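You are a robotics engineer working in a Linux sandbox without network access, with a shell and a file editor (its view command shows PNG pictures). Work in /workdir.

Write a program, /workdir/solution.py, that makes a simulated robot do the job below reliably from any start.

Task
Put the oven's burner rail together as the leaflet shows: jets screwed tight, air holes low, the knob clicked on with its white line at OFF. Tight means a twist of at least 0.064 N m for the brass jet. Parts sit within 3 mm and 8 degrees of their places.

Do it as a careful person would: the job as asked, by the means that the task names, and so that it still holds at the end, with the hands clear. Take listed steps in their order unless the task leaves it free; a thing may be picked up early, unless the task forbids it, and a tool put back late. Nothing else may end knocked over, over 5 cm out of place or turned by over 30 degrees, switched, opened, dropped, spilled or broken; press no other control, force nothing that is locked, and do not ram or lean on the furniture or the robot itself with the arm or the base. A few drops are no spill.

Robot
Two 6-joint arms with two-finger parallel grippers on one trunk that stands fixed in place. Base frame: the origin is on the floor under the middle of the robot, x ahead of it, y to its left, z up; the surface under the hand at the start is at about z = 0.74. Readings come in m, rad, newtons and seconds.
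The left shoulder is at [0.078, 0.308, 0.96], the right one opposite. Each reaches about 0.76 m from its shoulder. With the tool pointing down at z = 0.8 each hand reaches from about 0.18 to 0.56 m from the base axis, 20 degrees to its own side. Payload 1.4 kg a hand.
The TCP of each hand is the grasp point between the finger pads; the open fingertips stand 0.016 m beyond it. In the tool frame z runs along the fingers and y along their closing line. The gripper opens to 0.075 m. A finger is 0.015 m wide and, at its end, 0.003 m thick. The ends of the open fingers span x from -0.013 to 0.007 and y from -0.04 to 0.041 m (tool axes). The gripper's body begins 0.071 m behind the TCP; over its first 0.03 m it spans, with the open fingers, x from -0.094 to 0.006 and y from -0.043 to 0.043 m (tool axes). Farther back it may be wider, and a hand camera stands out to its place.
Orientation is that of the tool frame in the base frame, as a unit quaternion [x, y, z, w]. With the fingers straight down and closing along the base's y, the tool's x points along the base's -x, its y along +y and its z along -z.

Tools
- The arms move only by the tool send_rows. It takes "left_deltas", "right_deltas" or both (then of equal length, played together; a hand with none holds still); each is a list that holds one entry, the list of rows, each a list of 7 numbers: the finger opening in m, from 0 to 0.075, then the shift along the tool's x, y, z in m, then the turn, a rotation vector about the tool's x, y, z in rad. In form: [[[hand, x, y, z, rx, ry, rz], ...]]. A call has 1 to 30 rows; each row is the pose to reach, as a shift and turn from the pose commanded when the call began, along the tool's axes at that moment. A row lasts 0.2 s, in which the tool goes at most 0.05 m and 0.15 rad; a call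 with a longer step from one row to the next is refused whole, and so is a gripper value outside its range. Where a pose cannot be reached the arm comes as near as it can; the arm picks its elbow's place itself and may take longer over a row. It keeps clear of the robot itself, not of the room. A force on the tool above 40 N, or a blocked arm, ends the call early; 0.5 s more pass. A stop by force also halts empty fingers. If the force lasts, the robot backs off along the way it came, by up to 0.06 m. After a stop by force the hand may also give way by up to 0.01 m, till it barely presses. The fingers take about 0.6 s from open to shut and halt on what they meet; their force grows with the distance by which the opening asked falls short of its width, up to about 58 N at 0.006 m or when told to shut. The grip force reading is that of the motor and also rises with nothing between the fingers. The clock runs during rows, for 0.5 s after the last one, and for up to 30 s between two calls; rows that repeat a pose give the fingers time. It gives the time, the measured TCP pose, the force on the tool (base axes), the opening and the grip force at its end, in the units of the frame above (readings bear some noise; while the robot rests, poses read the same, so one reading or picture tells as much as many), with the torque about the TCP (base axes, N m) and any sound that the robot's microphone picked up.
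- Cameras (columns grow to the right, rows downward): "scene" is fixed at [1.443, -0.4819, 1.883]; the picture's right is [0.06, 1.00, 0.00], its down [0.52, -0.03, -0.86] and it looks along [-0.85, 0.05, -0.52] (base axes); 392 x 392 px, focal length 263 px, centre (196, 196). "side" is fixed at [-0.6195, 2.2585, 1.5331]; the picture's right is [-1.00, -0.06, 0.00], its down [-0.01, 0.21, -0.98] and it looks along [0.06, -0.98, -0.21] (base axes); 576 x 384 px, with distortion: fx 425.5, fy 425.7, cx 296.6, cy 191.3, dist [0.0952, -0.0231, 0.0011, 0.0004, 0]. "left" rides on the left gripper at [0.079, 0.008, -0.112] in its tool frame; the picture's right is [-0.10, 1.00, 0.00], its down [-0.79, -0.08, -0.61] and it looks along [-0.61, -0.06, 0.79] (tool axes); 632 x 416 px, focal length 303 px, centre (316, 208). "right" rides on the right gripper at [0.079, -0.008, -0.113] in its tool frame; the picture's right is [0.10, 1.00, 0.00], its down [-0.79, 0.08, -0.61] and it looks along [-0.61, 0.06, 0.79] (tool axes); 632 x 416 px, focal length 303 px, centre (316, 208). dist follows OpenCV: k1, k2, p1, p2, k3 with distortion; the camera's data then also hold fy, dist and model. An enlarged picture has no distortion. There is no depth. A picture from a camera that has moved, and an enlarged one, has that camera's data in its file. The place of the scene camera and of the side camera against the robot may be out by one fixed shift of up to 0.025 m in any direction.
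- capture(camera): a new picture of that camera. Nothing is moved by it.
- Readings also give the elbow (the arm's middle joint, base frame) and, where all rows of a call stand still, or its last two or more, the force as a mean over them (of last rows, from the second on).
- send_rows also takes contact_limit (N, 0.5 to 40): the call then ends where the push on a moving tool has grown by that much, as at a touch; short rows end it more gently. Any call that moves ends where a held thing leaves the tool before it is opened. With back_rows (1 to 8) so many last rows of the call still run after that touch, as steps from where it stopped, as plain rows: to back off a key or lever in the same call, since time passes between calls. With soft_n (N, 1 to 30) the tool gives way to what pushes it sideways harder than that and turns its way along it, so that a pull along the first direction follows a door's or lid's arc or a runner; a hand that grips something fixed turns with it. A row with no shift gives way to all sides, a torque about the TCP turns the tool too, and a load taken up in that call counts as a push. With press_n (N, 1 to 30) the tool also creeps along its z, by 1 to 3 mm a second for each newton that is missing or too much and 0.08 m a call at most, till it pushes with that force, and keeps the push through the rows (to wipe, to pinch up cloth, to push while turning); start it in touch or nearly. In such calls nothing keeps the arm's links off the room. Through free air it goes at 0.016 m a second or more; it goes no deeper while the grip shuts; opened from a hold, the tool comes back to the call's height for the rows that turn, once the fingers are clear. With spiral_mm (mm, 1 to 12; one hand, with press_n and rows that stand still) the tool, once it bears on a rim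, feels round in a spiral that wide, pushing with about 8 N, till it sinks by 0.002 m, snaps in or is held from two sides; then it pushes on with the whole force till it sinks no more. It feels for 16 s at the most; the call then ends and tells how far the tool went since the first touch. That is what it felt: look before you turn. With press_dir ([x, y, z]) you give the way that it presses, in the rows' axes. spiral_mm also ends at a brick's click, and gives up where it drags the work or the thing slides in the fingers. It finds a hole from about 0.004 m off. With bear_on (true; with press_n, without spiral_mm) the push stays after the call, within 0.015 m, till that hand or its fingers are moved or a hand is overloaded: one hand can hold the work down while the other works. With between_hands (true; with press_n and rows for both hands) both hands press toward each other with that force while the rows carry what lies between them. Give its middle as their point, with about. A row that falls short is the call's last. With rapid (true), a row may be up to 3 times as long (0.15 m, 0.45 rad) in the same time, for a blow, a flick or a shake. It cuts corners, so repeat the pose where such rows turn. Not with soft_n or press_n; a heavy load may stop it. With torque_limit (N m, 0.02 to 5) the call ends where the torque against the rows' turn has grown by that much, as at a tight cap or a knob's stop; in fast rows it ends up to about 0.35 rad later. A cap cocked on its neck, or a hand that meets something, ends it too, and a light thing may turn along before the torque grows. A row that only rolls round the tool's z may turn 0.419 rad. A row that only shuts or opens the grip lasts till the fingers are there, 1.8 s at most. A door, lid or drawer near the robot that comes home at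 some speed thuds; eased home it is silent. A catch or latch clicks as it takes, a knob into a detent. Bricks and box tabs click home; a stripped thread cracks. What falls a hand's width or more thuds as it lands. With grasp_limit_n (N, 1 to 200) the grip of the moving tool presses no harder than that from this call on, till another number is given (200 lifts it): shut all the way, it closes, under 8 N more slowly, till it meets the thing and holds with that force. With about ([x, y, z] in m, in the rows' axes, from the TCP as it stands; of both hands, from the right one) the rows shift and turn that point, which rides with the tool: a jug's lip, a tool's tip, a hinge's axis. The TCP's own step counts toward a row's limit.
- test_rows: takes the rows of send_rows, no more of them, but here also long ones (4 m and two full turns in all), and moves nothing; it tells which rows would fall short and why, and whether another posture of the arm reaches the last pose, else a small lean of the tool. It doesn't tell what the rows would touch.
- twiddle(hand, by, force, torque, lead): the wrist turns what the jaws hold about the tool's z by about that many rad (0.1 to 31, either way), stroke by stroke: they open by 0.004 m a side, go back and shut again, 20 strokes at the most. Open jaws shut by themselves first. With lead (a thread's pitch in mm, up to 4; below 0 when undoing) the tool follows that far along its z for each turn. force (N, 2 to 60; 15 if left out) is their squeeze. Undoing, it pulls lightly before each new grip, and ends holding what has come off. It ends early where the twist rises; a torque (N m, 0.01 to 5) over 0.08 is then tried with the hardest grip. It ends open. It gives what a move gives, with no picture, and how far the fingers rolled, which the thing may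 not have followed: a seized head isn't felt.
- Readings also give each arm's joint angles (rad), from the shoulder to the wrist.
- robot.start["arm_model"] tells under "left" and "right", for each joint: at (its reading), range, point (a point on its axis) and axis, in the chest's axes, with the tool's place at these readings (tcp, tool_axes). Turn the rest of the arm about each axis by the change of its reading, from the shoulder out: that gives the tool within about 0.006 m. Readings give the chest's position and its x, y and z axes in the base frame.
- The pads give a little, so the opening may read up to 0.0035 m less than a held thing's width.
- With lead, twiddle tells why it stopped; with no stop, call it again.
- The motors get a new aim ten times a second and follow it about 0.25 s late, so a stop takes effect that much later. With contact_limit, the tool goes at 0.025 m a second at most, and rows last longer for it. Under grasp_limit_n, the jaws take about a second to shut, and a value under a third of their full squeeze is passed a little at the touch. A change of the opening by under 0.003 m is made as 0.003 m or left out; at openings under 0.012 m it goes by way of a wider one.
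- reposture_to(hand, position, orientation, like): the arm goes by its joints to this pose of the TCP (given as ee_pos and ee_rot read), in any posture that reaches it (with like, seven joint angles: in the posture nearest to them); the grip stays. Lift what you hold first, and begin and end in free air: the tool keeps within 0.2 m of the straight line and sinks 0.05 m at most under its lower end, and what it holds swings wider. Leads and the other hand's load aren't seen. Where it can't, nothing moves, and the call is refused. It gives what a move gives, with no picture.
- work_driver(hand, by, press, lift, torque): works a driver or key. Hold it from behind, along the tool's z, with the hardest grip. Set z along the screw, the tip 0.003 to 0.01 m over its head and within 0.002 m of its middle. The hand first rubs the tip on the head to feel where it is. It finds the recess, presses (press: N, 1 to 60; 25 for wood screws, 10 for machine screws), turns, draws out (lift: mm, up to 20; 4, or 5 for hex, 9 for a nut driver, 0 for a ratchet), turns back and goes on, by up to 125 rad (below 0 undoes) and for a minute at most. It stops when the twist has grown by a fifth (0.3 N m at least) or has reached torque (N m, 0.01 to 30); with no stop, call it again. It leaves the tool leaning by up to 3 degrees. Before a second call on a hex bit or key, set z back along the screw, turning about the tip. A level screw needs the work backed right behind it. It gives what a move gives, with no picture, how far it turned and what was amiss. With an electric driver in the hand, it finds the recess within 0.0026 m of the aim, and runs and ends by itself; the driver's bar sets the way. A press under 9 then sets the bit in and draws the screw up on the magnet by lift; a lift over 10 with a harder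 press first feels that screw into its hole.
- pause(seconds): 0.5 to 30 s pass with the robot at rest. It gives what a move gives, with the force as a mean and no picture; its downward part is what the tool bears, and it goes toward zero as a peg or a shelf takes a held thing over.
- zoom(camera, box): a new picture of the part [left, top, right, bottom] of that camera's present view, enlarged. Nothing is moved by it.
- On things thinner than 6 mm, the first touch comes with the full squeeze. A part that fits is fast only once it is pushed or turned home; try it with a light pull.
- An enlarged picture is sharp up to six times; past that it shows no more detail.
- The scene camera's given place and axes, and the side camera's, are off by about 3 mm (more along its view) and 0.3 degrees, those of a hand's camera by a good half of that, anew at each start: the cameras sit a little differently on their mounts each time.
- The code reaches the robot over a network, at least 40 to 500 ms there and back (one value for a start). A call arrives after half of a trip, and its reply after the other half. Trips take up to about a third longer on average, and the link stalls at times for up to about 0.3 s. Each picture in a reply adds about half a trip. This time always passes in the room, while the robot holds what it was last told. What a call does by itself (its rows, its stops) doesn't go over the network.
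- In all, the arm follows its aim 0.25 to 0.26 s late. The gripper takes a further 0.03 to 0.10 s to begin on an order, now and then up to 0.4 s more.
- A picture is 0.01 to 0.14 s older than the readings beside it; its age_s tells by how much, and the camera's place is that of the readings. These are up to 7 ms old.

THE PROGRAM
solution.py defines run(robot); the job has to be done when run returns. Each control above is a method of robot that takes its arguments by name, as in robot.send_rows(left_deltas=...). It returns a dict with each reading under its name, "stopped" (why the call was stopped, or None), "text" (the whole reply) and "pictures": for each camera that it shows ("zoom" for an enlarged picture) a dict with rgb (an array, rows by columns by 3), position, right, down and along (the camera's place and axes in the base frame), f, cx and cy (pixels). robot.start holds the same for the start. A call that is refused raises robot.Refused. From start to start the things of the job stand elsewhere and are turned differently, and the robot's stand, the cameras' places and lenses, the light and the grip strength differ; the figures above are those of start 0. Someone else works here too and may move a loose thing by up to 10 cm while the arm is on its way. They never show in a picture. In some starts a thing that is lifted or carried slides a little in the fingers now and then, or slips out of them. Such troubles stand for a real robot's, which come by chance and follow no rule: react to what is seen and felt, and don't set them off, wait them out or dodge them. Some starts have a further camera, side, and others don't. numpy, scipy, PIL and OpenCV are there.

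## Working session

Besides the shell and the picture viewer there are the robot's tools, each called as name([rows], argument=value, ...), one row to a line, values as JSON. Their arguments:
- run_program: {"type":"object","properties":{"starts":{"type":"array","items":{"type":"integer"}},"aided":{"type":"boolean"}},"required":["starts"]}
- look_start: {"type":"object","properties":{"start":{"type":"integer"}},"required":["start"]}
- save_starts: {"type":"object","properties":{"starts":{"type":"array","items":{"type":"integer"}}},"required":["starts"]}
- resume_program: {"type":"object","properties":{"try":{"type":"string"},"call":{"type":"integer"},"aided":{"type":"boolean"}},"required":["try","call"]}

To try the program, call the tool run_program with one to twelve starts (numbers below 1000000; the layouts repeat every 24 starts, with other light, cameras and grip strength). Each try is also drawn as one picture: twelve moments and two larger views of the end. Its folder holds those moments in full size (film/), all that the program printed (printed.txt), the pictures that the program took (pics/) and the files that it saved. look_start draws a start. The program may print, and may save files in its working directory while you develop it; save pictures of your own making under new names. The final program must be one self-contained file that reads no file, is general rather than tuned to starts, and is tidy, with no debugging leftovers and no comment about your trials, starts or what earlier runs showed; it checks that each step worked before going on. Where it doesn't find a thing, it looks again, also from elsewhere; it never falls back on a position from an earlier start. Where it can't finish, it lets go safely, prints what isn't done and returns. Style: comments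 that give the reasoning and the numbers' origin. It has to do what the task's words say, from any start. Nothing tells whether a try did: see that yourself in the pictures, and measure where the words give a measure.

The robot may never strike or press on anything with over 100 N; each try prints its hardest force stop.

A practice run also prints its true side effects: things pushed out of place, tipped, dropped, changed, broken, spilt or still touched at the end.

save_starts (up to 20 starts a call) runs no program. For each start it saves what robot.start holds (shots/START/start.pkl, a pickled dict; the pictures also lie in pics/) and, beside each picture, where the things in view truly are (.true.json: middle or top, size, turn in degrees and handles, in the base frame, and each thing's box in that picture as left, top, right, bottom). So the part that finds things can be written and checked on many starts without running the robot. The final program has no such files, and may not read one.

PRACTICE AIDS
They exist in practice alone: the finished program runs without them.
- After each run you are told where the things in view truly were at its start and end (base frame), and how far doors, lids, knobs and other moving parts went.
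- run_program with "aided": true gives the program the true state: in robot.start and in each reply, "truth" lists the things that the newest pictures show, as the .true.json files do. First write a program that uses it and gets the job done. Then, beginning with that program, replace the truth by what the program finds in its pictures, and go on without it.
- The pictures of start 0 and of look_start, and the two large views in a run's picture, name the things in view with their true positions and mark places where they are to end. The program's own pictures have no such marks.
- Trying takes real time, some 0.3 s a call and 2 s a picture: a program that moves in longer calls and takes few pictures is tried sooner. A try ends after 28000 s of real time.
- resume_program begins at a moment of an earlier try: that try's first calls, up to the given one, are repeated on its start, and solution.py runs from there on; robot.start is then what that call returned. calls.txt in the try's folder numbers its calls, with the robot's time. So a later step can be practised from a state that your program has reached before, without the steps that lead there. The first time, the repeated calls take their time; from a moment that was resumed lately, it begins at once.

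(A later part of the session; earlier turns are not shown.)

```bash
cd /workdir; cat src/d_arm.py src/e_world.py
```

```text
# ---------------------------------------------------------------------------- the arms

JOINTS = [0, 1, 3, 4, 5, 6]      # entry 2 of the seven readings never moves
# Measured on the arm: the joints' springs (N m/rad); how far each joint trails its aim before it
# overcomes its friction, and how far it sags (rad), with the hand 0.3 m and 0.6 m from the shoulder.
STIFFNESS = np.array([80, 80, 80, 10, 10, 10])
PLAY = np.array([[5, 17, 14, 10, 10, 9], [6, 25, 18, 15, 12, 10]]) * 1e-3
SAG = np.array([[0, 2.5, 3.5, -1, 0, 0], [0, 3.3, 6.5, -1, 0, 0]]) * 1e-3
# A shake's first swing, in units of the play. Signs and sizes are such that the TCP stays nearly still.
SWING = np.array([2.3, 1.85, -2.4, 2.4, 2.3, 2.3])


class Mishap(Exception):
    """A step didn't work out; the job looks again and tries anew."""


def pointing(azimuth, tilt):
    """Hand orientation: fingers tilted from straight down toward the azimuth, with the
    camera on the opposite side and the closing line level."""
    return turn(UP * azimuth) @ turn(-EY * tilt) @ np.diag([-1.0, 1.0, -1.0])


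class Kinematics:
    """The arm of arm_model: a yaw joint, three parallel pitch joints, a side swing, a roll."""

    def __init__(self, start, side):
        model, chest = start["arm_model"][side], np.array(start["chest position"])
        self.at, self.limits = np.array(model["at"])[JOINTS], np.array(model["range"])[JOINTS]
        self.points, self.axes = np.array(model["point"])[JOINTS] + chest, unit(np.array(model["axis"])[JOINTS])
        self.tool = Pose(model["tcp"] + chest, Rotation.from_matrix(np.array(model["tool_axes"]).T).as_matrix())
        self.base, pitch, swing, roll = self.points[0], self.axes[1], self.axes[4], self.axes[5]
        self.out = np.cross(pitch, UP)
        wrist = self.points[5] + roll * ((self.points[4] - self.points[5]) @ roll)
        self.wrist = self.tool.inv() @ wrist
        # The pitch joints work in one plane; there, points are written as up + i * outward.
        flat = [(x - self.base) @ (UP + 1j * self.out) for x in (*self.points[1:4], wrist)]
        self.shoulder, self.links = flat[0], np.diff(flat)
        self.frame = np.array([pitch, swing, np.cross(pitch, swing)]).T
        self.roll_sign = np.sign(self.frame[:, 2] @ roll)
        self.swing_zero = np.arcsin(self.roll_sign * roll @ pitch)
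        self.to_frame = self.tool.R.T @ turn(swing * self.swing_zero) @ self.frame

    def forward(self, q):
        """The tool's pose and its Jacobian."""
        chain, axes, points = Pose(), [], []
        for axis, point, R in zip(self.axes, self.points, turn(self.axes * (q - self.at)[:, None])):
            axes.append(chain.R @ axis)
            points.append(chain @ point)
            chain = chain @ Pose(point - R @ point, R)
        pose = chain @ self.tool
        return pose, np.vstack([np.cross(axes, pose.p - points).T, np.transpose(axes)])

    def inverse(self, pose):
        """Joint angles for a pose, elbow up; None if it is too far."""
        w = pose @ self.wrist - self.base
        yaw = wrap(heading(w) - heading(self.out))
        M = self.frame.T @ turn(-yaw * UP) @ pose.R @ self.to_frame
        pitch, swing, roll = np.arctan2(-M[1, 2], M[2, 2]), np.arcsin(np.clip(M[0, 2], -1, 1)), np.arctan2(-M[0, 1], M[0, 0])
        a, b, c = self.links
        target = w[2] + 1j * np.hypot(w[0], w[1]) - c * np.exp(1j * pitch) - self.shoulder
        cos = (abs(target) ** 2 - abs(a) ** 2 - abs(b) ** 2) / (2 * abs(a) * abs(b))
        if abs(cos) > 1:
            return None
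        elbow = np.arccos(cos) - np.angle(b / a)
        shoulder = np.angle(target / (a + b * np.exp(1j * elbow)))
        q = self.at + (yaw * self.axes[0, 2], shoulder, elbow, pitch - shoulder - elbow, swing - self.swing_zero, roll * self.roll_sign)
        q[5] = wrap(q[5])
        return q

    def leeway(self, q):
        """Angle to the nearest joint limit. The controller falls short with the elbow under
        0.4 rad from straight; the last three bounds were fitted to where it reports that the
        arm would meet the robot's body."""
        if q is None:
            return -1.0
        return min((q - self.limits[:, 0]).min(), (self.limits[:, 1] - q).min(), (q[2] - 0.4) / 2,
                   2.6 - q[2] + min(q[1], 0), 2.6 - q[:3] @ (1, 0.6, 0.65), 1.25 - q[0])

    def within_limits(self, q):
        return np.clip(q, self.limits[:, 0] + 0.01, self.limits[:, 1] - 0.01)


class Calibration:
    """Kalman filter for how far each hand truly is from its readings, and for where the rail
    lies. The rail lies level on the table, so each sight of it tells about both."""

    # Per arm: joint offsets, their change per rad, the pitch joints' sag, a shift of the tool.
    PRIOR = np.r_[np.array([0.7, 1.5, 1.5, 2, 1.5, 3.5]) * DEG, np.full(6, 0.7 * DEG), np.full(3, 1 * DEG), np.full(3, 2 * MM)]
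    REST = spread_of(1.5, 0.5)   # what this model leaves unexplained
    SLOT = {"left": slice(3, 21), "right": slice(21, 39)}

    def __init__(self):
        self.state = np.zeros(39)
        self.cov = np.diag(np.r_[0, 0, 0, self.PRIOR, self.PRIOR] ** 2)
        self.rail, self.sighted = None, set()

    def basis(self, arm, q):
        pose, J = arm.kin.forward(q)
        bend = np.cumsum(q[1:4])
        sag = np.r_[np.sin(bend[0]) - 0.5, np.sin(bend[1]) - 0.9, np.tanh(3 * (2.7 - bend[2]))]
        return np.hstack([J, J * (q - (0.3, 0.5, 1.5, 0.8, 1.6, 0)), J[:, 1:4] * sag, np.vstack([pose.R, np.zeros((3, 3))])])

    def error(self, arm, q):
        return self.basis(arm, q) @ self.state[self.SLOT[arm.side]]

    def release_rail(self, pose):
        """The rail is first seen at about this pose, or has moved there."""
        self.rail = Pose((*pose.p[:2], TABLE), turn(UP * heading(pose.R[:, 0])))
        self.cov[:3], self.cov[:, :3] = 0, 0
        self.cov[:3, :3] = np.diag([0.05, 0.05, 0.3]) ** 2

    def expect(self, arm):
        """How a sight of the rail from the arm's present pose depends on the state, and its covariance."""
        lever = np.eye(6)
        lever[:3, 3:] = np.cross(self.rail.p - arm.pose.p, np.eye(3))
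        H = np.zeros((6, len(self.state)))
        H[:, self.SLOT[arm.side]] = lever @ self.basis(arm, arm.q)
        H[(0, 1, 5), (0, 1, 2)] = -1
        return H, H @ self.cov @ H.T + lever @ self.REST @ lever.T

    def observe(self, arm, seen):
        """Take in a Fit of the rail from the arm's present pose."""
        self.sighted.add(arm.side)
        miss = None if self.rail is None else self.rail.minus(seen.pose)
        if miss is None or miss @ np.linalg.solve(self.expect(arm)[1] + seen.cov, miss) > 30:
            self.release_rail(seen.pose)
        (H, spread), miss = self.expect(arm), self.rail.minus(seen.pose)
        gain = self.cov @ H.T @ np.linalg.inv(spread + seen.cov)
        self.state += gain @ miss
        self.cov -= gain @ H @ self.cov
        self.rail = self.rail.nudged(np.r_[self.state[:2], 0, 0, 0, self.state[2]])
        self.state[:3] = 0


class Arm:
    """One arm, moved in true poses; `read` and `aim` are in the motors' own terms."""

    def __init__(self, robot, side, calibration):
        self.robot, self.side, self.calibration = robot, side, calibration
        self.kin = Kinematics(robot.start, side)
        self.snapped = False   # whether a click has been heard
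        self.still = True
        self.take(robot.start)
        self.aim, self.grip = self.read, 0.075
        self.load, self.trim = 0.0, np.zeros(6)   # weight in the fingers (N); what SAG has been seen to leave out
        picture = robot.start["pictures"][side]
        self.mount = self.read.inv() @ camera_pose(picture)
        self.lens = {key: picture[key] for key in ("f", "cx", "cy")} | {"rgb": picture["rgb"]}

    def take(self, reply):
        self.reply = reply
        self.snapped |= "snap" in reply.get("text", "")
        self.read = Pose(reply[self.side + "_ee_pos"], Rotation.from_quat(reply[self.side + "_ee_rot"]).as_matrix())
        self.q = np.array(reply[self.side + "_joint angles"])[JOINTS]
        self.opening = reply[self.side + "_opening"]
        self.force = np.array(reply[self.side + "_contact_force"])
        self.torque = np.array(reply[self.side + "_torque"])

    @property
    def pose(self):
        return self.read.nudged(self.calibration.error(self, self.q))

    def joints_for(self, pose):
        """Readings at which the hand truly has this pose; None if out of reach."""
        q = self.kin.inverse(pose)
        for _ in range(2):
            if q is not None:
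                q = self.kin.inverse(pose.nudged(-self.calibration.error(self, q)))
        return q

    def reach(self, pose):
        q = self.joints_for(pose)
        if q is None:
            raise Mishap("the way is out of reach")
        return self.kin.within_limits(q)

    def pose_at(self, q):
        return self.kin.forward(q)[0].nudged(self.calibration.error(self, q))

    def send(self, aims, **options):
        """Play rows that go through these aims. Gives whether the torque limit ended them."""
        for first in range(0, len(aims), 30):
            chunk = aims[first:first + 30]
            steps = [self.aim.inv() @ aim for aim in chunk]
            rows = [[self.grip, *step.p.tolist(), *turn_vector(step.R).tolist()] for step in steps]
            try:
                reply = self.robot.send_rows(**{self.side + "_deltas": [rows]}, **options)
            except self.robot.Refused as refusal:
                raise Mishap(f"rows were refused: {refusal}") from None
            self.take(reply)
            self.aim, self.still = chunk[-1], False
            stop = reply["stopped"] or "out of reach" in reply["text"] and "the arm fell short"
            if stop:
                self.aim_anew()
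                if "torque grew" in stop:
                    return True
                raise Mishap(stop)
        return False

    def rest(self):
        """When a call returns, the soft arm is still creeping by a millimetre or more."""
        if not self.still:
            self.take(self.robot.pause(seconds=0.6))
            self.still = True

    def aim_anew(self):
        """Rows count from the robot's aim, and after a stop that lies some degrees from the
        reading. A move to where the hand already is makes it known again."""
        self.aim = self.read
        with contextlib.suppress(self.robot.Refused):
            self.take(self.robot.reposture_to(hand=self.side, position=self.read.p.tolist(), like=self.reply[self.side + "_joint angles"],
                                              orientation=Rotation.from_matrix(self.read.R).as_quat().tolist()))

    def aims_for(self, qs, step=0.04):
        """Aims for a row of joint vectors, with more put in where a row would be too long."""
        # The model is tied to the readings here, so that its small errors drop out.
        here = self.kin.inverse(self.aim)
        aims, last, last_q = [], self.aim, self.q if here is None else here
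        for q in map(self.kin.within_limits, qs):
            far = self.kin.forward(q)[0].minus(last)
            n = int(max(np.linalg.norm(far[:3]) / step, np.linalg.norm(far[3:]) / 0.125)) + 1
            aims += [self.kin.forward(last_q + (q - last_q) * k / n)[0] for k in range(1, n + 1)]
            last, last_q = aims[-1], q
        return aims

    def braced(self, q, push=0.0):
        """The joints' aims that hold them at q while the pads push down with a force (N), and
        their play there. An aim that merely lay lower would swing the soft wrist aside."""
        pose, J = self.kin.forward(q)
        far = np.clip(np.linalg.norm((pose.p - self.kin.base)[:2]) / 0.3 - 1, 0, 1)
        force = UP * (self.load - push)
        lead = J.T @ np.r_[force, np.cross(pose.R @ PAD, force)] / STIFFNESS
        return q + lead - self.trim - (1 - far, far) @ SAG, (1 - far, far) @ PLAY

    def follow(self, qs, push=0.0, **options):
        """Go through joint vectors, each joint's aim leading by what its friction holds it back.
        A downward push (N) is taken off again at the end."""
        leads = 0.85 * np.clip(np.diff([self.kin.inverse(self.read), *qs], axis=0) / 0.004, -1, 1)
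        aims = [self.braced(q, push) for q in qs] + [self.braced(qs[-1])] * (2 if push else 1)
        return self.send(self.aims_for([q + play * leads[min(k, len(qs) - 1)] for k, (q, play) in enumerate(aims)]), **options)

    def straight(self, goal, step=0.02, start=None):
        """Joint vectors along the straight way to a true pose."""
        start = start or self.pose
        way = goal.minus(start)
        n = int(max(np.linalg.norm(way[:3]) / step, np.linalg.norm(way[3:]) / 0.12)) + 1
        return [self.reach(start.nudged(way * k / n)) for k in range(1, n + 1)]

    def settle(self, goal, across=np.inf, height=np.inf):
        """Come to rest at a true pose in free air; try again while more than across or height (m) off.
        Friction would leave the hand up to 10 mm short. Aims that swing to and fro by a little more
        than the play, and less each time, centre the joints to about a millimetre."""
        for _ in range(5):
            *way, q = self.straight(goal, 0.012)
            aim, play = self.braced(q)
            swings = [aim + play * (SWING + (1.15 * np.sign(SWING) - SWING) * k / 7) * (-1) ** k for k in range(8) for _ in range(2)]
            self.send(self.aims_for([self.braced(x)[0] for x in way] + [aim, *swings, aim]))
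            self.rest()
            off = self.pose.p - goal.p
            DEBUG('settle', self, goal, q)
            self.trim += 0.25 * np.clip(self.kin.inverse(self.read) - q, -0.02, 0.02)
            excess = max(np.hypot(*off[:2]) - across, abs(off[2]) - height)
            if excess < 0:
                break
        if excess > 2.5 * MM:
            raise Mishap("the hand doesn't come to its place")

    def press(self, stages):
        """Push down through stages of (true pose, force in N). The shake lets the joints give way to
        whatever guides the part. The push is taken off at the end, so nothing springs when the fingers open."""
        qs = []
        for pose, push in stages:
            aim, play = self.braced(self.reach(pose), push)
            qs += [aim + 0.85 * play * SWING * sign for sign in (1, 1, -1, -1)]
        rest = self.braced(self.reach(pose))[0]
        self.send(self.aims_for([*qs, aim, aim, rest, rest]))

    def set_grip(self, opening, force=None):
        self.grip = float(opening)
        return self.send([self.aim], **({"grasp_limit_n": force} if force else {}))

    def view_from(self, pose):
        """What a picture from this true pose would cover; it has no pixels of its own."""
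        return View(self.lens, pose @ self.mount, pose, self.opening)

    def look(self, point=None, radius=None):
        """A picture: whole, or enlarged to show radius (m) about a point."""
        self.rest()
        if point is None:
            picture = self.robot.capture(camera=self.side)["pictures"][self.side]
        else:
            whole = self.view_from(self.pose)
            # Past six times an enlargement shows no more detail.
            half = whole.extent / 2 * np.clip(radius / whole.pixel_size(point) / (whole.extent[1] / 2), 1 / 6, 1)
            mid = np.clip(whole.pixels(point), half, whole.extent - half)
            box = np.round(np.r_[mid - half, mid + half]).astype(int).tolist()
            picture = self.robot.zoom(camera=self.side, box=box)["pictures"]["zoom"]
        self.read = camera_pose(picture) @ self.mount.inv()
        return View(picture, self.pose @ self.mount, self.pose, self.opening)


def camera_pose(picture):
    axes = np.array([picture["right"], picture["down"], picture["along"]]).T
    return Pose(picture["position"], Rotation.from_matrix(axes).as_matrix())


# ---------------------------------------------------------------------------- what is where

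class Part:
    def __init__(self, shape, pose):
        self.shape, self.pose = shape, pose
        self.seat, self.circled = None, False   # circled: looked at from all sides, as it rests now
        self.votes = int(shape.flip is None)   # how many more views have borne the pose out than its flip

    @property
    def mid(self):
        return self.pose @ self.shape.mid

    def count(self, vote):
        self.votes = int(np.clip(self.votes + vote, -2, 2))


class World:
    """The rail, the parts, and a map of whatever else stands on the table."""

    CELL = 0.01
    CORNER = np.array([0.0, -0.7, TABLE])
    GRID = CORNER + CELL * np.moveaxis(np.mgrid[:95, :155, :34], 0, -1)

    def __init__(self, calibration):
        self.calibration, self.parts = calibration, []
        self.empty = np.zeros(self.GRID.shape[:3], bool)
        self.clutter = np.ones(self.GRID.shape[:3])   # distance from those other things
        self.table = None   # the hull of where the things first stood, which is table for sure

    @property
    def rail(self):
        return self.calibration.rail

    def things(self, but=None):
        parts = [(part.shape, part.pose) for part in self.parts if part is not but]
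        return parts if self.rail is None else [(RAIL, self.rail), *parts]

    def loose(self):
        return [part for part in self.parts if not part.seat]

    def assembly(self):
        """The rail with all that is on it, as one shape."""
        return Rail(Placed(part.shape, part.seat.pose(Pose())) for part in self.parts if part.seat)

    def floor(self, point):
        """Height of what a part at this place lies on: the table or the rail."""
        column = np.r_[point[:2], TABLE] + UP * np.arange(40)[:, None] * MM
        return column[np.flatnonzero(np.r_[True, RAIL.gap(self.rail.inv() @ column[1:]) <= 0])[-1], 2]

    def landing(self, view, u, height):
        """Where a part rests if a pixel shows the point that lies this high (m) in it."""
        for z in TABLE + np.array([38, 28, 9, 0]) * MM:   # bar, valve, plate, table
            spot = view.on_plane(u, z + height)
            if self.floor(spot) > z - 2 * MM:
                return np.r_[spot[:2], self.floor(spot)]

    def clutter_at(self, X):
        cells = np.clip(np.round((X - self.CORNER) / self.CELL).astype(int), 0, np.array(self.clutter.shape) - 1)
        return self.clutter[tuple(cells.T)]

    def carve(self, views):
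        """Where a line of sight ends on wood or on a known thing, it has met nothing else.
        Things stand on the table, so all above such a line is empty as well."""
        low = self.GRID[:, :, :18]
        for view in views:
            masks = colours(view)
            known = np.any([silhouette(view, shape.solids, pose, 7 * MM) for shape, pose in self.things()], axis=0)
            free = ndimage.binary_erosion(ndimage.binary_opening(~(masks["wood"] | known)) == 0, iterations=4) & masks["clear"]
            col, row = np.moveaxis(np.clip(view.pixels(low), 0, view.extent - 1).astype(int), -1, 0)
            self.empty[:, :, :18] |= free[row, col]
        # Only the leaflet behind the rail stands higher than that. It leans back by 35 degrees; 2 cells in 5 allow for 22.
        behind = (self.GRID[:, :, 0, 0] > self.rail.p[0]) & (np.abs(self.GRID[:, :, 0, 1] - self.rail.p[1]) < 0.3)
        self.empty[:, :, 17] |= ~behind
        for k in range(1, self.empty.shape[2]):
            self.empty[:, :, k] |= self.empty[:, :, k - 1]
            self.empty[1:, :, k] |= self.empty[:-1, :, k] & behind[1:] & (k > 2 and k % 5 in (1, 3))
        # Nearer or farther right than all the things, the table soon ends, and floor would pass for clutter.
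        points = np.concatenate([pose @ shape.skin for shape, pose in self.things()])[:, :2]
        inward = (self.GRID[..., :2] > np.minimum(points.min(0), self.rail.p[:2] - (0, 0.25))).all(-1)
        solid = ndimage.binary_opening(~self.empty & inward, np.ones((2, 2, 1)))
        self.table = Delaunay(points)
        self.clutter = (ndimage.distance_transform_edt(~solid) - 0.5) * self.CELL

    def rooms(self, X, needs):
        """How much more room than they need these points have: from the table, the clutter and each thing."""
        rooms = [(X[:, 2] - TABLE - needs).min(), (self.clutter_at(X) - needs).min()]
        for shape, pose in self.things():
            near = (np.linalg.norm(X - pose @ shape.mid, axis=1) < shape.size + 0.04) & (X[:, 2] < pose.p[2] + shape.height + 0.06)
            if near.any():
                rooms.append((shape.gap(pose.inv() @ X[near]) - needs[near]).min())
        return np.array(rooms)

    def hand_rooms(self, hand, opening, load=None):
        points, needs = hand_skin(round(opening / MM))
        if load is not None:
            points, needs = np.r_[points, load], np.r_[needs, np.zeros(len(load))]
        return self.rooms(hand @ points, needs)

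    def bare_spots(self, but=None):
        """Points of the table, and how far each is from any thing."""
        points = self.GRID[::2, ::2, 0].reshape(-1, 3)
        room = self.clutter[::2, ::2, 0].ravel() * (self.table.find_simplex(points[:, :2]) >= 0)
        for shape, pose in self.things(but):
            room = np.minimum(room, shape.gap(pose.inv() @ (points + UP * 8 * MM)))
        return points, room
```

```bash
cd /workdir; cat src/f_planner.py src/g_scout.py
```

```text
# ---------------------------------------------------------------------------- choosing poses

AZIMUTHS = np.arange(-180, 180, 15) * DEG
TILTS = np.array([-45, -38, -32, -20, -10, 0, 10, 20, 28, 35, 40, 45, 52, 58]) * DEG
STROKE_STEP = 7 * DEG
SPARE = 18 * MM    # the fingers open this much wider than a part
MOVE = 4.0         # the cost of one more pick and place, against 0 to 1 for a cramped pose


def opening_for(width):
    return min(width + SPARE, 0.075)


def tilt_of(hand):
    return np.arctan2(-hand.R[2, 0], -hand.R[2, 2])


class Seat:
    """Where a part belongs on the rail. foot: where it rests when put on. guide: how far the stud,
    jet, tube or shaft then reaches into it. home: where it ends, if it is driven on from there."""

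    def __init__(self, name, shape, foot, guide, home=None, base=None):
        self.name, self.shape, self.foot, self.guide, self.base = name, shape, foot, guide, base
        self.home = foot if home is None else home
        self.part, self.done, self.misses = None, False, 0

    def pose(self, rail):
        return rail @ Pose(self.home if self.done else self.foot)


class Hold:
    """A part in a hand: its pose in the tool frame, its width between the fingers, and whether it is round there."""

    def __init__(self, arm, part, pose, width, rolls):
        self.arm, self.part, self.shape, self.width, self.rolls = arm, part, part.shape, width, rolls
        self.pose = self.taken = pose   # now, and when the fingers closed

    def slack(self):
        """How far the part could slide down and still be held: a tube, until its upper end is at the pads."""
        return max(self.shape.height - (self.taken.inv() @ PAD)[2], 0.0) * (self.shape in TUBES)

    def key(self):
        """Holds with the same key lead to the same hand poses."""
        axes = self.pose.R[:, 2 if self.shape.round else 1:]
        return (self.arm.side, *np.round(axes.ravel() * 20), *np.round(self.pose.p / (3 * MM)))


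class Planner:
    """Finds hand poses that are in reach and clear of everything, and ranks them by a cost."""

    def __init__(self, world, arms):
        self.world, self.arms = world, arms
        self.troubled = []   # (arm, joint vector) at which something has gone wrong
        self.rested = []     # Parts as they rested before they were only set down again

    def cost(self, arm, hand, opening, rise=0.0):
        """inf for a pose that can't be taken, or can't be reached from rise (m) above."""
        if hand.p[0] < 0.205 or arm.kin.leeway(arm.kin.inverse(hand)) < -0.1:   # nearer, the hand meets the trunk
            return np.inf
        q = arm.joints_for(hand)
        leeway = arm.kin.leeway(q)
        if leeway > 0.05 and rise:
            leeway = min(leeway, arm.kin.leeway(arm.joints_for(hand.shifted(UP * rise))) + 0.02)
        if leeway <= 0.05:
            return np.inf
        rooms = self.world.hand_rooms(hand, opening)
        if rooms.min() < 0:
            return np.inf
        trouble = sum(max(1.5 - 2.5 * np.abs(q - bad).max(), 0) for user, bad in self.troubled if user is arm)
        # At a tilt of 20 degrees the camera sees under what the hand holds, and still looks down on it.
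        return ((np.maximum(1 - rooms / 0.015, 0) ** 2).sum() + max(1 - leeway / 0.25, 0) + trouble
                + 0.5 * abs(tilt_of(hand) - 20 * DEG) + 0.1 * abs(q[5]))

    def allows(self, arm, hand, opening):
        """A looser test, for a pose that was planned and has since been corrected by sight."""
        return arm.kin.leeway(arm.joints_for(hand)) > 0.01 and self.world.hand_rooms(hand, opening)[1:].min() > -2 * MM

    def picks(self, part):
        """(cost, hand pose, Hold) for the ways to pick a part up, cheapest first."""
        shape, pose, best = part.shape, part.pose, {}
        standing, floor = abs(elevation(pose)) > 75 * DEG, max((pose @ shape.skin)[:, 2].min(), TABLE)
        for height, width, across in shape.holds:
            # The closing line is level, and square to the part's axis.
            if standing and across is None:
                # Upright, the knob's skirt is too low for the fingertips; they would ride up onto the fin.
                azimuths = AZIMUTHS if shape.round or elevation(pose) < 0 else []
            elif standing or across is None:
                azimuths = heading(np.cross(pose.R @ across, UP) if standing else pose.R[:, 2]) + np.array([0, np.pi])
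            else:
                continue
            for arm, azimuth, tilt in itertools.product(self.arms, azimuths, TILTS):
                R = pointing(azimuth, tilt)
                hand = Pose(pose @ (UP * height) - R @ PAD, R)
                hand = hand.shifted(UP * max(floor + 3.5 * MM - (hand @ TIPS)[:, 2].min(), 0))
                cost = self.cost(arm, hand, opening_for(width), clearing(hand, part))
                hold = Hold(arm, part, hand.inv() @ pose, width, across is None)
                if cost < best.get(hold.key(), (np.inf,))[0]:
                    best[hold.key()] = cost, hand, hold
        return sorted(best.values(), key=lambda pick: pick[0])

    def mounting(self, hold, seat):
        """(cost, hand pose) of the best way to put a held part on its seat; inf if there is none."""
        hands = [self.world.rail @ Pose(seat.foot, turn(UP * a)) @ hold.pose.inv() for a in (AZIMUTHS if hold.shape.round else [0])]
        if not -25 * DEG < tilt_of(hands[0]) < 47 * DEG:
            return np.inf, None
        costs = np.array([self.cost(hold.arm, hand, opening_for(hold.width), seat.guide + 0.03) for hand in hands])
        return costs.min(), hands[costs.argmin()]

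    def strokes(self, seat):
        """(arm, hand poses of one clockwise stroke about a jet). An upright hand only rolls; where
        the jet is too far for that, a tilted one swings about it. The longer the stroke the better."""
        best, point = (0, None, None), self.world.rail @ seat.home + UP * 14 * MM
        for arm, tilt in itertools.product(self.arms, np.array([0, 10, 20, 28, 35, 40, 45]) * DEG):
            axes = [pointing(heading(point - arm.kin.base) - k * STROKE_STEP, tilt) for k in range(-22, 23)]
            hands = [Pose(point - R @ PAD, R) for R in axes]
            costs = np.array([self.cost(arm, hand, opening_for(2 * JET.radius), 0.03) for hand in hands])
            for first, steps in itertools.product(range(len(hands)), range(3, 23)):
                merit = steps / (1 + tilt) / (4 + costs[first:first + steps + 1].max())
                if first + steps < len(hands) and merit > best[0]:
                    best = merit, arm, hands[first:first + steps + 1]
        if not best[0]:
            raise Mishap("no room to turn the " + seat.name)
        return best[1:]

    def spots(self, arm, part, seat, near):
        """(cost, point) for roomy places on the table, from where the work can go on."""
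        points, room = self.world.bare_spots(part)
        goal = self.world.rail @ seat.foot
        nearest = min(self.arms, key=lambda other: np.linalg.norm(other.kin.base - goal))
        costs = 2 * np.linalg.norm((points - near)[:, :2], axis=1) + np.maximum(1 - (room - part.shape.size) / 0.06, 0)
        for user in (arm, nearest):
            # Between 0.28 and 0.42 m from the shoulder a hand can tilt both ways.
            costs += 8 * np.maximum(np.abs(np.linalg.norm((points - user.kin.base)[:, :2], axis=1) - 0.35) - 0.07, 0)
        costs[room < part.shape.radius + 0.025] = np.inf
        for _ in range(10):
            k = costs.argmin()
            if np.isfinite(costs[k]):
                yield costs[k], points[k]
            costs[np.linalg.norm(points - points[k], axis=1) < 0.05] = np.inf

    def settings(self, hold, spot):
        """(cost, hand pose, Part as it would then rest) for the ways to set a held part down at a spot.
        One that lies takes a move more to stand up, and half the time another."""
        shape, found = hold.shape, []
        for tilt in TILTS:
            raised = elevation(Pose(R=pointing(0, tilt)) @ hold.pose)
            rest = 90 * DEG if raised > 90 * DEG - shape.lean else 0.0
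            if rest or abs(raised - 5 * DEG) < 15 * DEG:
                for azimuth in AZIMUTHS:
                    pose = shape.resting(spot, pointing(azimuth, tilt) @ hold.pose.R)
                    hand, axis = pose @ hold.pose.inv(), pose.R[:, 2]
                    if (hand @ TIPS)[:, 2].min() < spot[2] + 2 * MM:
                        hand = hand.shifted(UP * (spot[2] + 2 * MM - (hand @ TIPS)[:, 2].min()))
                    cost = self.cost(hold.arm, hand, opening_for(hold.width), 0.04) + 2 * abs(raised - rest)
                    if np.isfinite(cost):
                        fallen = turn(np.cross(axis, UP if rest else level(heading(axis)))) @ pose.R
                        found.append((cost + 1.5 * MOVE * (not rest), hand, Part(shape, shape.resting(spot, fallen))))
        return sorted(found, key=lambda setting: setting[0])

    def goes_on(self, part, seat):
        """Whether the next move could mount this part or, if it lies, stand it up."""
        for _, _, hold in self.picks(part):
            if elevation(part.pose) > 75 * DEG:
                if np.isfinite(self.mounting(hold, seat)[0]):
                    return True
            elif any(elevation(then.pose) > 75 * DEG for _, _, then in self.settings(hold, np.r_[part.mid[:2], TABLE])):
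                return True
        return False

    def setting(self, hold, seat, near, bound=np.inf, known=None):
        """(cost, hand pose, resting Part) of the best way to set a held part down, if it is below bound."""
        best, known = (bound, None, None), {} if known is None else known
        for spot_cost, spot in self.spots(hold.arm, hold.part, seat, near):
            if MOVE + spot_cost >= best[0]:
                break
            for cost, hand, then in self.settings(hold, spot):
                cost += MOVE + spot_cost
                if cost >= best[0]:
                    break
                axes = then.pose.R[:, 2 if hold.shape.round else 1:]
                key = (*spot, *np.round(axes.ravel() * 3))
                if key not in known:
                    known[key] = self.goes_on(then, seat)
                # To put a part back as it has rested before would lead round in circles.
                repeats = sum(part.shape is then.shape and np.linalg.norm(part.mid - then.mid) < 0.04
                              and part.pose.R[:, 2] @ then.pose.R[:, 2] > 0.8 for part in (*self.rested, hold.part))
                cost += MOVE * (repeats + (not known[key]))
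                if cost < best[0]:
                    best = cost, hand, then
        return best

    def plan(self, parts, seat):
        """(hand pose, Hold) for picking up the part that is easiest to bring on toward a seat."""
        picks = sorted((pick for part in parts for pick in self.picks(part)), key=lambda pick: pick[0])
        best, chosen, known = np.inf, None, {}
        for direct in (True, False):
            for cost, hand, hold in picks:
                if cost + MOVE * (not direct) < best:
                    self.world.parts.remove(hold.part)
                    cost += (self.mounting(hold, seat) if direct else self.setting(hold, seat, hold.part.mid, best - cost, known))[0]
                    self.world.parts.append(hold.part)
                    if cost < best - 1e-6:
                        best, chosen = cost, (hand, hold)
        return chosen

    def lookouts(self, point, distance):
        """(arm, hand pose) from which a point shows beside the fingers, each from another side."""
        used = []
        for arm in sorted(self.arms, key=lambda arm: np.linalg.norm(arm.kin.base - point)):
            for azimuth in heading(point - arm.kin.base) + np.array([0, 50, -50, 100, -100, 30, -30]) * DEG:
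                axes = (pointing(azimuth, tilt * DEG) for tilt in (10, 20, 0, 30, -15, 40))
                hands = (Pose(point - R[:, 2] * distance, R) for R in axes)
                clear = (h for h in hands if np.isfinite(self.cost(arm, h, 0.075)) and self.world.hand_rooms(h, 0.075).min() > 0.012)
                if all(abs(wrap(azimuth - other)) > 25 * DEG for other in used) and (hand := next(clear, None)):
                    used.append(azimuth)
                    yield arm, hand

    def route(self, arm, goal, hold=None):
        """Joint vectors to a pose: up, across as low as leaves 15 mm to spare, and down.
        If it can, it also leaves room for a held part to slide."""
        load, slack = (hold.pose @ hold.shape.skin, hold.slack()) if hold else (None, 0.0)
        start, opening, best = arm.pose, max(arm.grip, arm.opening), (-np.inf, None)
        ends = min(self.world.hand_rooms(pose, opening, load).min() for pose in (start, goal))
        lowest = min(start.p[2], goal.p[2])
        if load is None and np.linalg.norm(start.p - goal.p) > 0.08:
            lowest = max(lowest, TABLE + 0.11)   # clear of a long tube, should someone have moved one
        for height in np.arange(lowest, TABLE + 0.31, 0.02):
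            first, last = raised(arm, start, height), raised(arm, goal, height)
            try:
                up, down, qb = arm.straight(first, 0.025), arm.straight(goal, 0.025, last), arm.reach(last)
            except Mishap:
                continue
            qa = up[-1]
            # Rows of 0.1 rad keep the hand under 0.04 m a row.
            across = list(np.linspace(qa, qb, 2 + int(max(np.abs(qb - qa).max() / 0.11, np.linalg.norm(last.p - first.p) / 0.03))))
            least = [min(self.world.hand_rooms(arm.pose_at(q), opening, load).min() for q in leg) for leg in (across, up + down)]
            spare = min(least[0] - 0.015, least[1] - min(ends, 0.008) + 0.004)
            if min(spare, 0) >= best[0]:
                best = min(spare, 0), up + across + across[-1:] + down
            slack -= 0.02 * (spare >= 0)
            if slack < 0:
                break
        if best[0] < -0.015:
            raise Mishap("no clear way for the hand")
        return best[1]


def clearing(hand, part):
    """How far above its hold a hand must be for its fingertips to clear the part."""
    return max((part.pose @ part.shape.skin)[:, 2].max() + 0.012 - (hand @ TIPS)[:, 2].min(), 0.025)


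def raised(arm, pose, height):
    """A pose lifted to a height, and drawn toward the shoulder if it is out of reach up there."""
    if height <= pose.p[2]:
        return pose
    pose = pose.shifted(UP * (height - pose.p[2]))
    inward = level(heading(arm.kin.base - pose.p))
    poses = (pose.shifted(inward * d) for d in (0, 0.01, 0.02, 0.035, 0.05, 0.07, 0.1, -0.02, -0.05))
    return next((p for p in poses if arm.kin.leeway(arm.joints_for(p)) > 0.04), pose)


# ---------------------------------------------------------------------------- finding things

GOOD = 0.5   # a thing that is there matches by 0.6 to 0.9, a wrong one by 0.4 at the most
RESTING = spread_of(np.array([12, 12, 4]), np.array([1.5, 1.5, 5]))


class Scout:
    """Keeps the world up to date from the pictures of a hand that stands still."""

    def __init__(self, world):
        self.world, self.calibration = world, world.calibration
        self.trail = {}   # where a part of each shape was last seen before it went missing
        self.doubts = []  # all such places

    def missing(self):
        return [shape for shape, count in KIT.items() if sum(part.shape is shape for part in self.world.parts) < count]

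    def forget(self, part):
        self.trail[part.shape] = part.mid
        self.doubts.append(part.mid)
        if part in self.world.parts:
            self.world.parts.remove(part)

    def find_rail(self, view, shape):
        """The rail from scratch: the long yellow patch gives its line, the outline tells which way round."""
        fits = [Fit(None)]
        for u in blobs(view, "brass", [], (0.1, 0.3)):
            X = view.on_plane(u, TABLE + 0.03)
            along = heading(np.linalg.eigh(np.cov(X.T))[1][:, -1])
            for flip in (0, np.pi):
                axes = [turn(UP * (along + flip + a)) for a in np.arange(-12, 13, 3) * DEG]
                guesses = [Pose(X.mean(0) - R @ (0, 0.03, 0.03), R) for R in axes]
                fits.append(locate(view, shape, guesses, spread_of(np.array([40, 40, 12]), 3.5), 0.08))
        return best_of(fits)

    def place_rail(self, arm, views, shape, others):
        """The rail near where the calibration expects it, which is trusted two thirds as far as it says."""
        rail, spread = self.world.rail, 1.5 ** 2 * self.calibration.expect(arm)[1]
        shift, swing = np.sqrt(spread.diagonal()[:3].sum()), np.sqrt(spread[5, 5])
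        guesses = [rail.nudged(np.r_[0, 0, 0, 0, 0, a * swing]) for a in (0, -0.7, 0.7, -1.4, 1.4)]
        starts = search(views[0], shape, guesses, spread, np.clip(2 * shift, 0.02, 0.06), others)[:2]
        best = best_of(fit(views, shape, rail, spread, reach * MM, others, start) for start, reach in ((rail, 4), *((s, 6) for s in starts)))
        if best.match < 0.76:   # the search only slides the outline; the fit may have settled at a wrong distance
            sight = unit(best.pose.p - views[0].eye.p)
            best = best_of([best, *(fit(views, shape, rail, spread, 5 * MM, others, best.pose.shifted(sight * d * MM)) for d in (-8, 8))])
        return best

    def sight_rail(self, arm, views, held=()):
        """The rail's pose as these views show it, or None. From an ample view the calibration
        learns, which moves the hand's true pose; the views and the result are moved along."""
        shape, others = self.world.assembly(), [*((part.shape, part.pose) for part in self.world.loose()), *held]
        seen, rail = Fit(None), self.world.rail
        # A tilted hand may see no more than the bar's end: enough to place a part, too little to learn from.
        ample = rail is None or len(views[0].outline(shape, rail, others)[0]) * 7 * views[0].pixel_size(rail.p) > 0.4
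        if rail is not None and (ample or len(views) > 1):
            seen = self.place_rail(arm, views, shape, others)
        if ample and seen.match < GOOD:
            seen = best_of([seen, self.find_rail(views[0], shape)])
        DEBUG('rail', seen)
        if not ample or seen.match < GOOD:
            return seen.pose if seen.match > 0.8 * GOOD else None
        seen = fit(views, shape, seen.pose, spread_of(10, 3), 1.5 * MM, others)   # free of what was expected
        before = arm.pose
        self.calibration.observe(arm, seen)
        change = arm.pose @ before.inv()
        for view in views:
            view.eye, view.hand = change @ view.eye, change @ view.hand
        for part in self.world.parts:
            if part.seat:
                part.pose = part.seat.pose(self.world.rail)
        return change @ seen.pose

    def read_mark(self, view, part):
        """The outline fits either way round; a jet's bore, a tube's air holes or the knob's white line tell which is right."""
        part.count(mark_vote(view, part.shape, part.pose))
        DEBUG('vote', part, part.votes)
        if part.votes < 0:
            part.pose, part.votes = part.pose @ part.shape.flip, -part.votes

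    def check(self, arm, part, view=None):
        """Whether a resting part is still about where it was; its pose is measured anew. Without
        a view, or if that leaves a doubt, an enlarged picture decides."""
        close = view is None
        view = view or arm.look(part.mid, part.shape.size + 0.02)
        turns = [0] if part.shape.round and abs(elevation(part.pose)) > 75 * DEG else [0, -8, 8, -16, 16]
        guesses = [part.pose.swung(UP * a * DEG, part.mid) for a in turns]
        found = locate(view, part.shape, guesses, RESTING, 0.02, self.world.things(part))
        DEBUG('check', part, found, close)
        if found.match < GOOD:
            return not close and self.check(arm, part)
        part.pose = found.pose
        if close:
            self.read_mark(view, part)
        return True

    def identify(self, view, guesses):
        """Add the part that matches best, given lists of guesses by shape, if it is a missing one."""
        fits = [(locate(view, shape, poses, RESTING, 0.02, self.world.things()), shape) for shape, poses in guesses]
        found, shape = max(fits, key=lambda entry: entry[0].match * (entry[0].count > 25))
        part = Part(shape, found.pose)
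        DEBUG('identify', part, found)
        # The same thing is seen up to 25 mm apart from two sides.
        twin = any(other.shape is shape and np.linalg.norm(other.mid - part.mid) < 0.025 for other in self.world.parts)
        # Heads and knob match by over 0.7, and other squat things by up to 0.6. Where a part has
        # been given up before, it may have been such a look-alike.
        doubts = sum(np.linalg.norm(place - part.mid) < 0.025 for place in self.doubts)
        if found.match > GOOD + 0.14 * (shape.radius > 0.015) + 0.06 * min(doubts, 2) and shape in self.missing() and not twin:
            self.world.parts.append(part)
            self.read_mark(view, part)

    def examine(self, arm, view, u, shapes, height, fallen):
        """Take a close look at what a pixel shows, if that may be a missing part of one of these shapes."""
        guesses = []
        for shape in shapes:
            spot = self.world.landing(view, u, height or shape.height)
            guesses += [(shape, lying_at(shape, [rest], spot)) for rest in (shape.rests if fallen or shape is JET else shape.rests[:1])]
        # What lies within the clutter is out of reach, or else only pictured on the leaflet.
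        if set(shapes) & set(self.missing()) and self.world.clutter_at(spot + UP * 0.02) > 0:
            self.identify(arm.look(guesses[0][1][0] @ shapes[0].mid, shapes[0].size + 0.025), guesses)

    def discover(self, arm, view, thorough):
        """Look for the missing parts in a whole picture. If thorough, they may have fallen over."""
        for u in mouths(view, self.world.things(), 0.8 if thorough else 0.9):
            self.examine(arm, view, u, TUBES, None, False)
        for colour, shapes, least in (("red", [KNOB], 18), ("brass", [SMALL_HEAD, JET], 10), ("grey", [LARGE_HEAD], 40)):
            for u in blobs(view, colour, self.world.things(), (least * MM, 85 * MM)):
                self.examine(arm, view, u.mean(0), shapes, 0.015, thorough)
        for shape in self.missing() if thorough else []:
            self.trace(arm, view, shape)

    def trace(self, arm, view, shape):
        """What colour doesn't show, a tube on its side or brass on the yellow bar, is sought by its
        outline alone: round where it was lost, and on the rail. The best few places get a close look."""
        things, spread, last = self.world.things(), spread_of(np.array([50, 50, 8]), 4), self.trail.get(shape)
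        spots = [] if last is None else [np.r_[last[:2] + 0.07 * np.array(way), TABLE] for way in ((0, 0), (1, 1), (1, -1), (-1, 1), (-1, -1))]
        fits = [fit([view], shape, pose, spread, 3.5 * grain(shape), things)
                for spot in [*spots, *self.world.rail @ STUDS] if view.open_to(spot[None]).all()
                for pose in search(view, shape, lying_at(shape, shape.rests[:2], spot), spread, 0.05, things)[:5]]
        tried = []
        for found in sorted(fits, key=lambda found: -found.match):
            mid = found.pose @ shape.mid
            if found.match > 0.7 * GOOD and len(tried) < 5 and all(np.linalg.norm(mid - other) > 0.015 for other in tried):
                tried.append(mid)
                self.examine(arm, view, view.pixels(mid), [shape], mid[2] - (found.pose @ shape.skin)[:, 2].min(), True)

    def scan(self, arm, thorough=False):
        """Bring all that a whole picture shows up to date; gives that picture."""
        view = arm.look()
        self.sight_rail(arm, [view])
        if arm.side in self.calibration.sighted:
            for part in self.world.loose():
                skin = part.pose @ part.shape.skin
                if np.linalg.norm(part.mid - view.eye.p) < 0.36 and view.open_to(skin, self.world.things(part)).mean() > 0.85:
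                    if not self.check(arm, part, view):
                        self.forget(part)
            self.discover(arm, view, thorough)
        return view

    def measure_hold(self, view, hold):
        """Measure how a part lies in the fingers. One picture hardly tells its distance, but since it was
        taken it can only have slid up or down, pivoted about the closing line or rolled about its axis."""
        R, axis = view.hand.R, view.hand.R @ hold.taken.R[:, 2]
        ways = [np.r_[UP * 4 * MM, 0, 0, 0], np.r_[R @ np.cross(EY, hold.taken.p - PAD), R @ EY] * 5 * DEG, np.r_[0, 0, 0, axis * 3 * DEG]]
        spread = spread_of(np.array([1, 2, 1]), 1, R) + sum(np.outer(way, way) for way in ways)
        rolled = spun(hold.shape, hold.taken) if hold.rolls else [hold.taken]
        slid = [pose @ Pose(-UP * slide) for pose in rolled for slide in np.arange(0, hold.slack() + MM, 0.017)]
        found, merit = Fit(None), -1
        for a in (0, -8, 8, -16, 16, -26, 26, -36, 36, -47, 47):
            if abs(a) <= 16 or found.match < 0.65:
                other = locate(view, hold.shape, [view.hand @ pose.swung(EY * a * DEG, PAD) for pose in slid], spread, 0.013)
                # Reflections on a short part can mimic a pivot, so one has to match clearly better.
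                if other.match - 0.005 * min(abs(a), 20) > merit:
                    found, merit = other, other.match - 0.005 * min(abs(a), 20)
        DEBUG('hold', hold, view.hand.inv() @ found.pose, found)
        if found.match < 0.8 * GOOD:
            raise Mishap(f"the {hold.shape.name} doesn't show in the fingers")
        hold.pose = view.hand.inv() @ found.pose
        hold.part.count(mark_vote(view, hold.shape, found.pose))

    def measure_seat(self, arm, seat, hold=None):
        """The pose that a part has when put on its seat, as seen from here; gives the close view too."""
        top = self.world.rail @ seat.foot + UP * seat.guide
        far = np.linalg.norm(arm.pose @ hold.pose @ hold.shape.mid - top) if hold else 0
        focus = (top + arm.pose @ hold.pose @ hold.shape.mid) / 2 if hold else self.world.rail @ (seat.foot + seat.shape.mid)
        views, held = [arm.look(), arm.look(focus, seat.shape.size + far / 2 + 0.008)], []
        if hold:
            self.measure_hold(views[1], hold)
            held = [(hold.shape, arm.pose @ hold.pose)]
        rail = self.sight_rail(arm, views, held)
        held = [(hold.shape, arm.pose @ hold.pose)] if hold else []
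        target, sure = (rail or self.world.rail) @ Pose(seat.foot), rail is not None
        if seat.base:
            # What the part goes onto is measured itself: a tube has play on its jet, and its mouth is far
            # above the rail. A steeply tilted hand sees nothing else.
            shape, base = seat.base.shape, seat.base.pose(rail or self.world.rail)
            others = [*held, *self.world.things(seat.base.part)[1:]]
            found = (fit(views[::-1], shape, base, spread_of(0.7, 0.7), 2 * MM, others) if sure
                     else locate(views[1], shape, [base], spread_of(4, 1), 0.012, others))
            DEBUG('base', found, base)
            if found.match > (0.7 if sure else 1) * GOOD:
                target, sure = Pose(found.pose @ (base.inv() @ target.p), target.R), True
        if not sure:
            raise Mishap("the rail doesn't show")
        return target, views[1]
```

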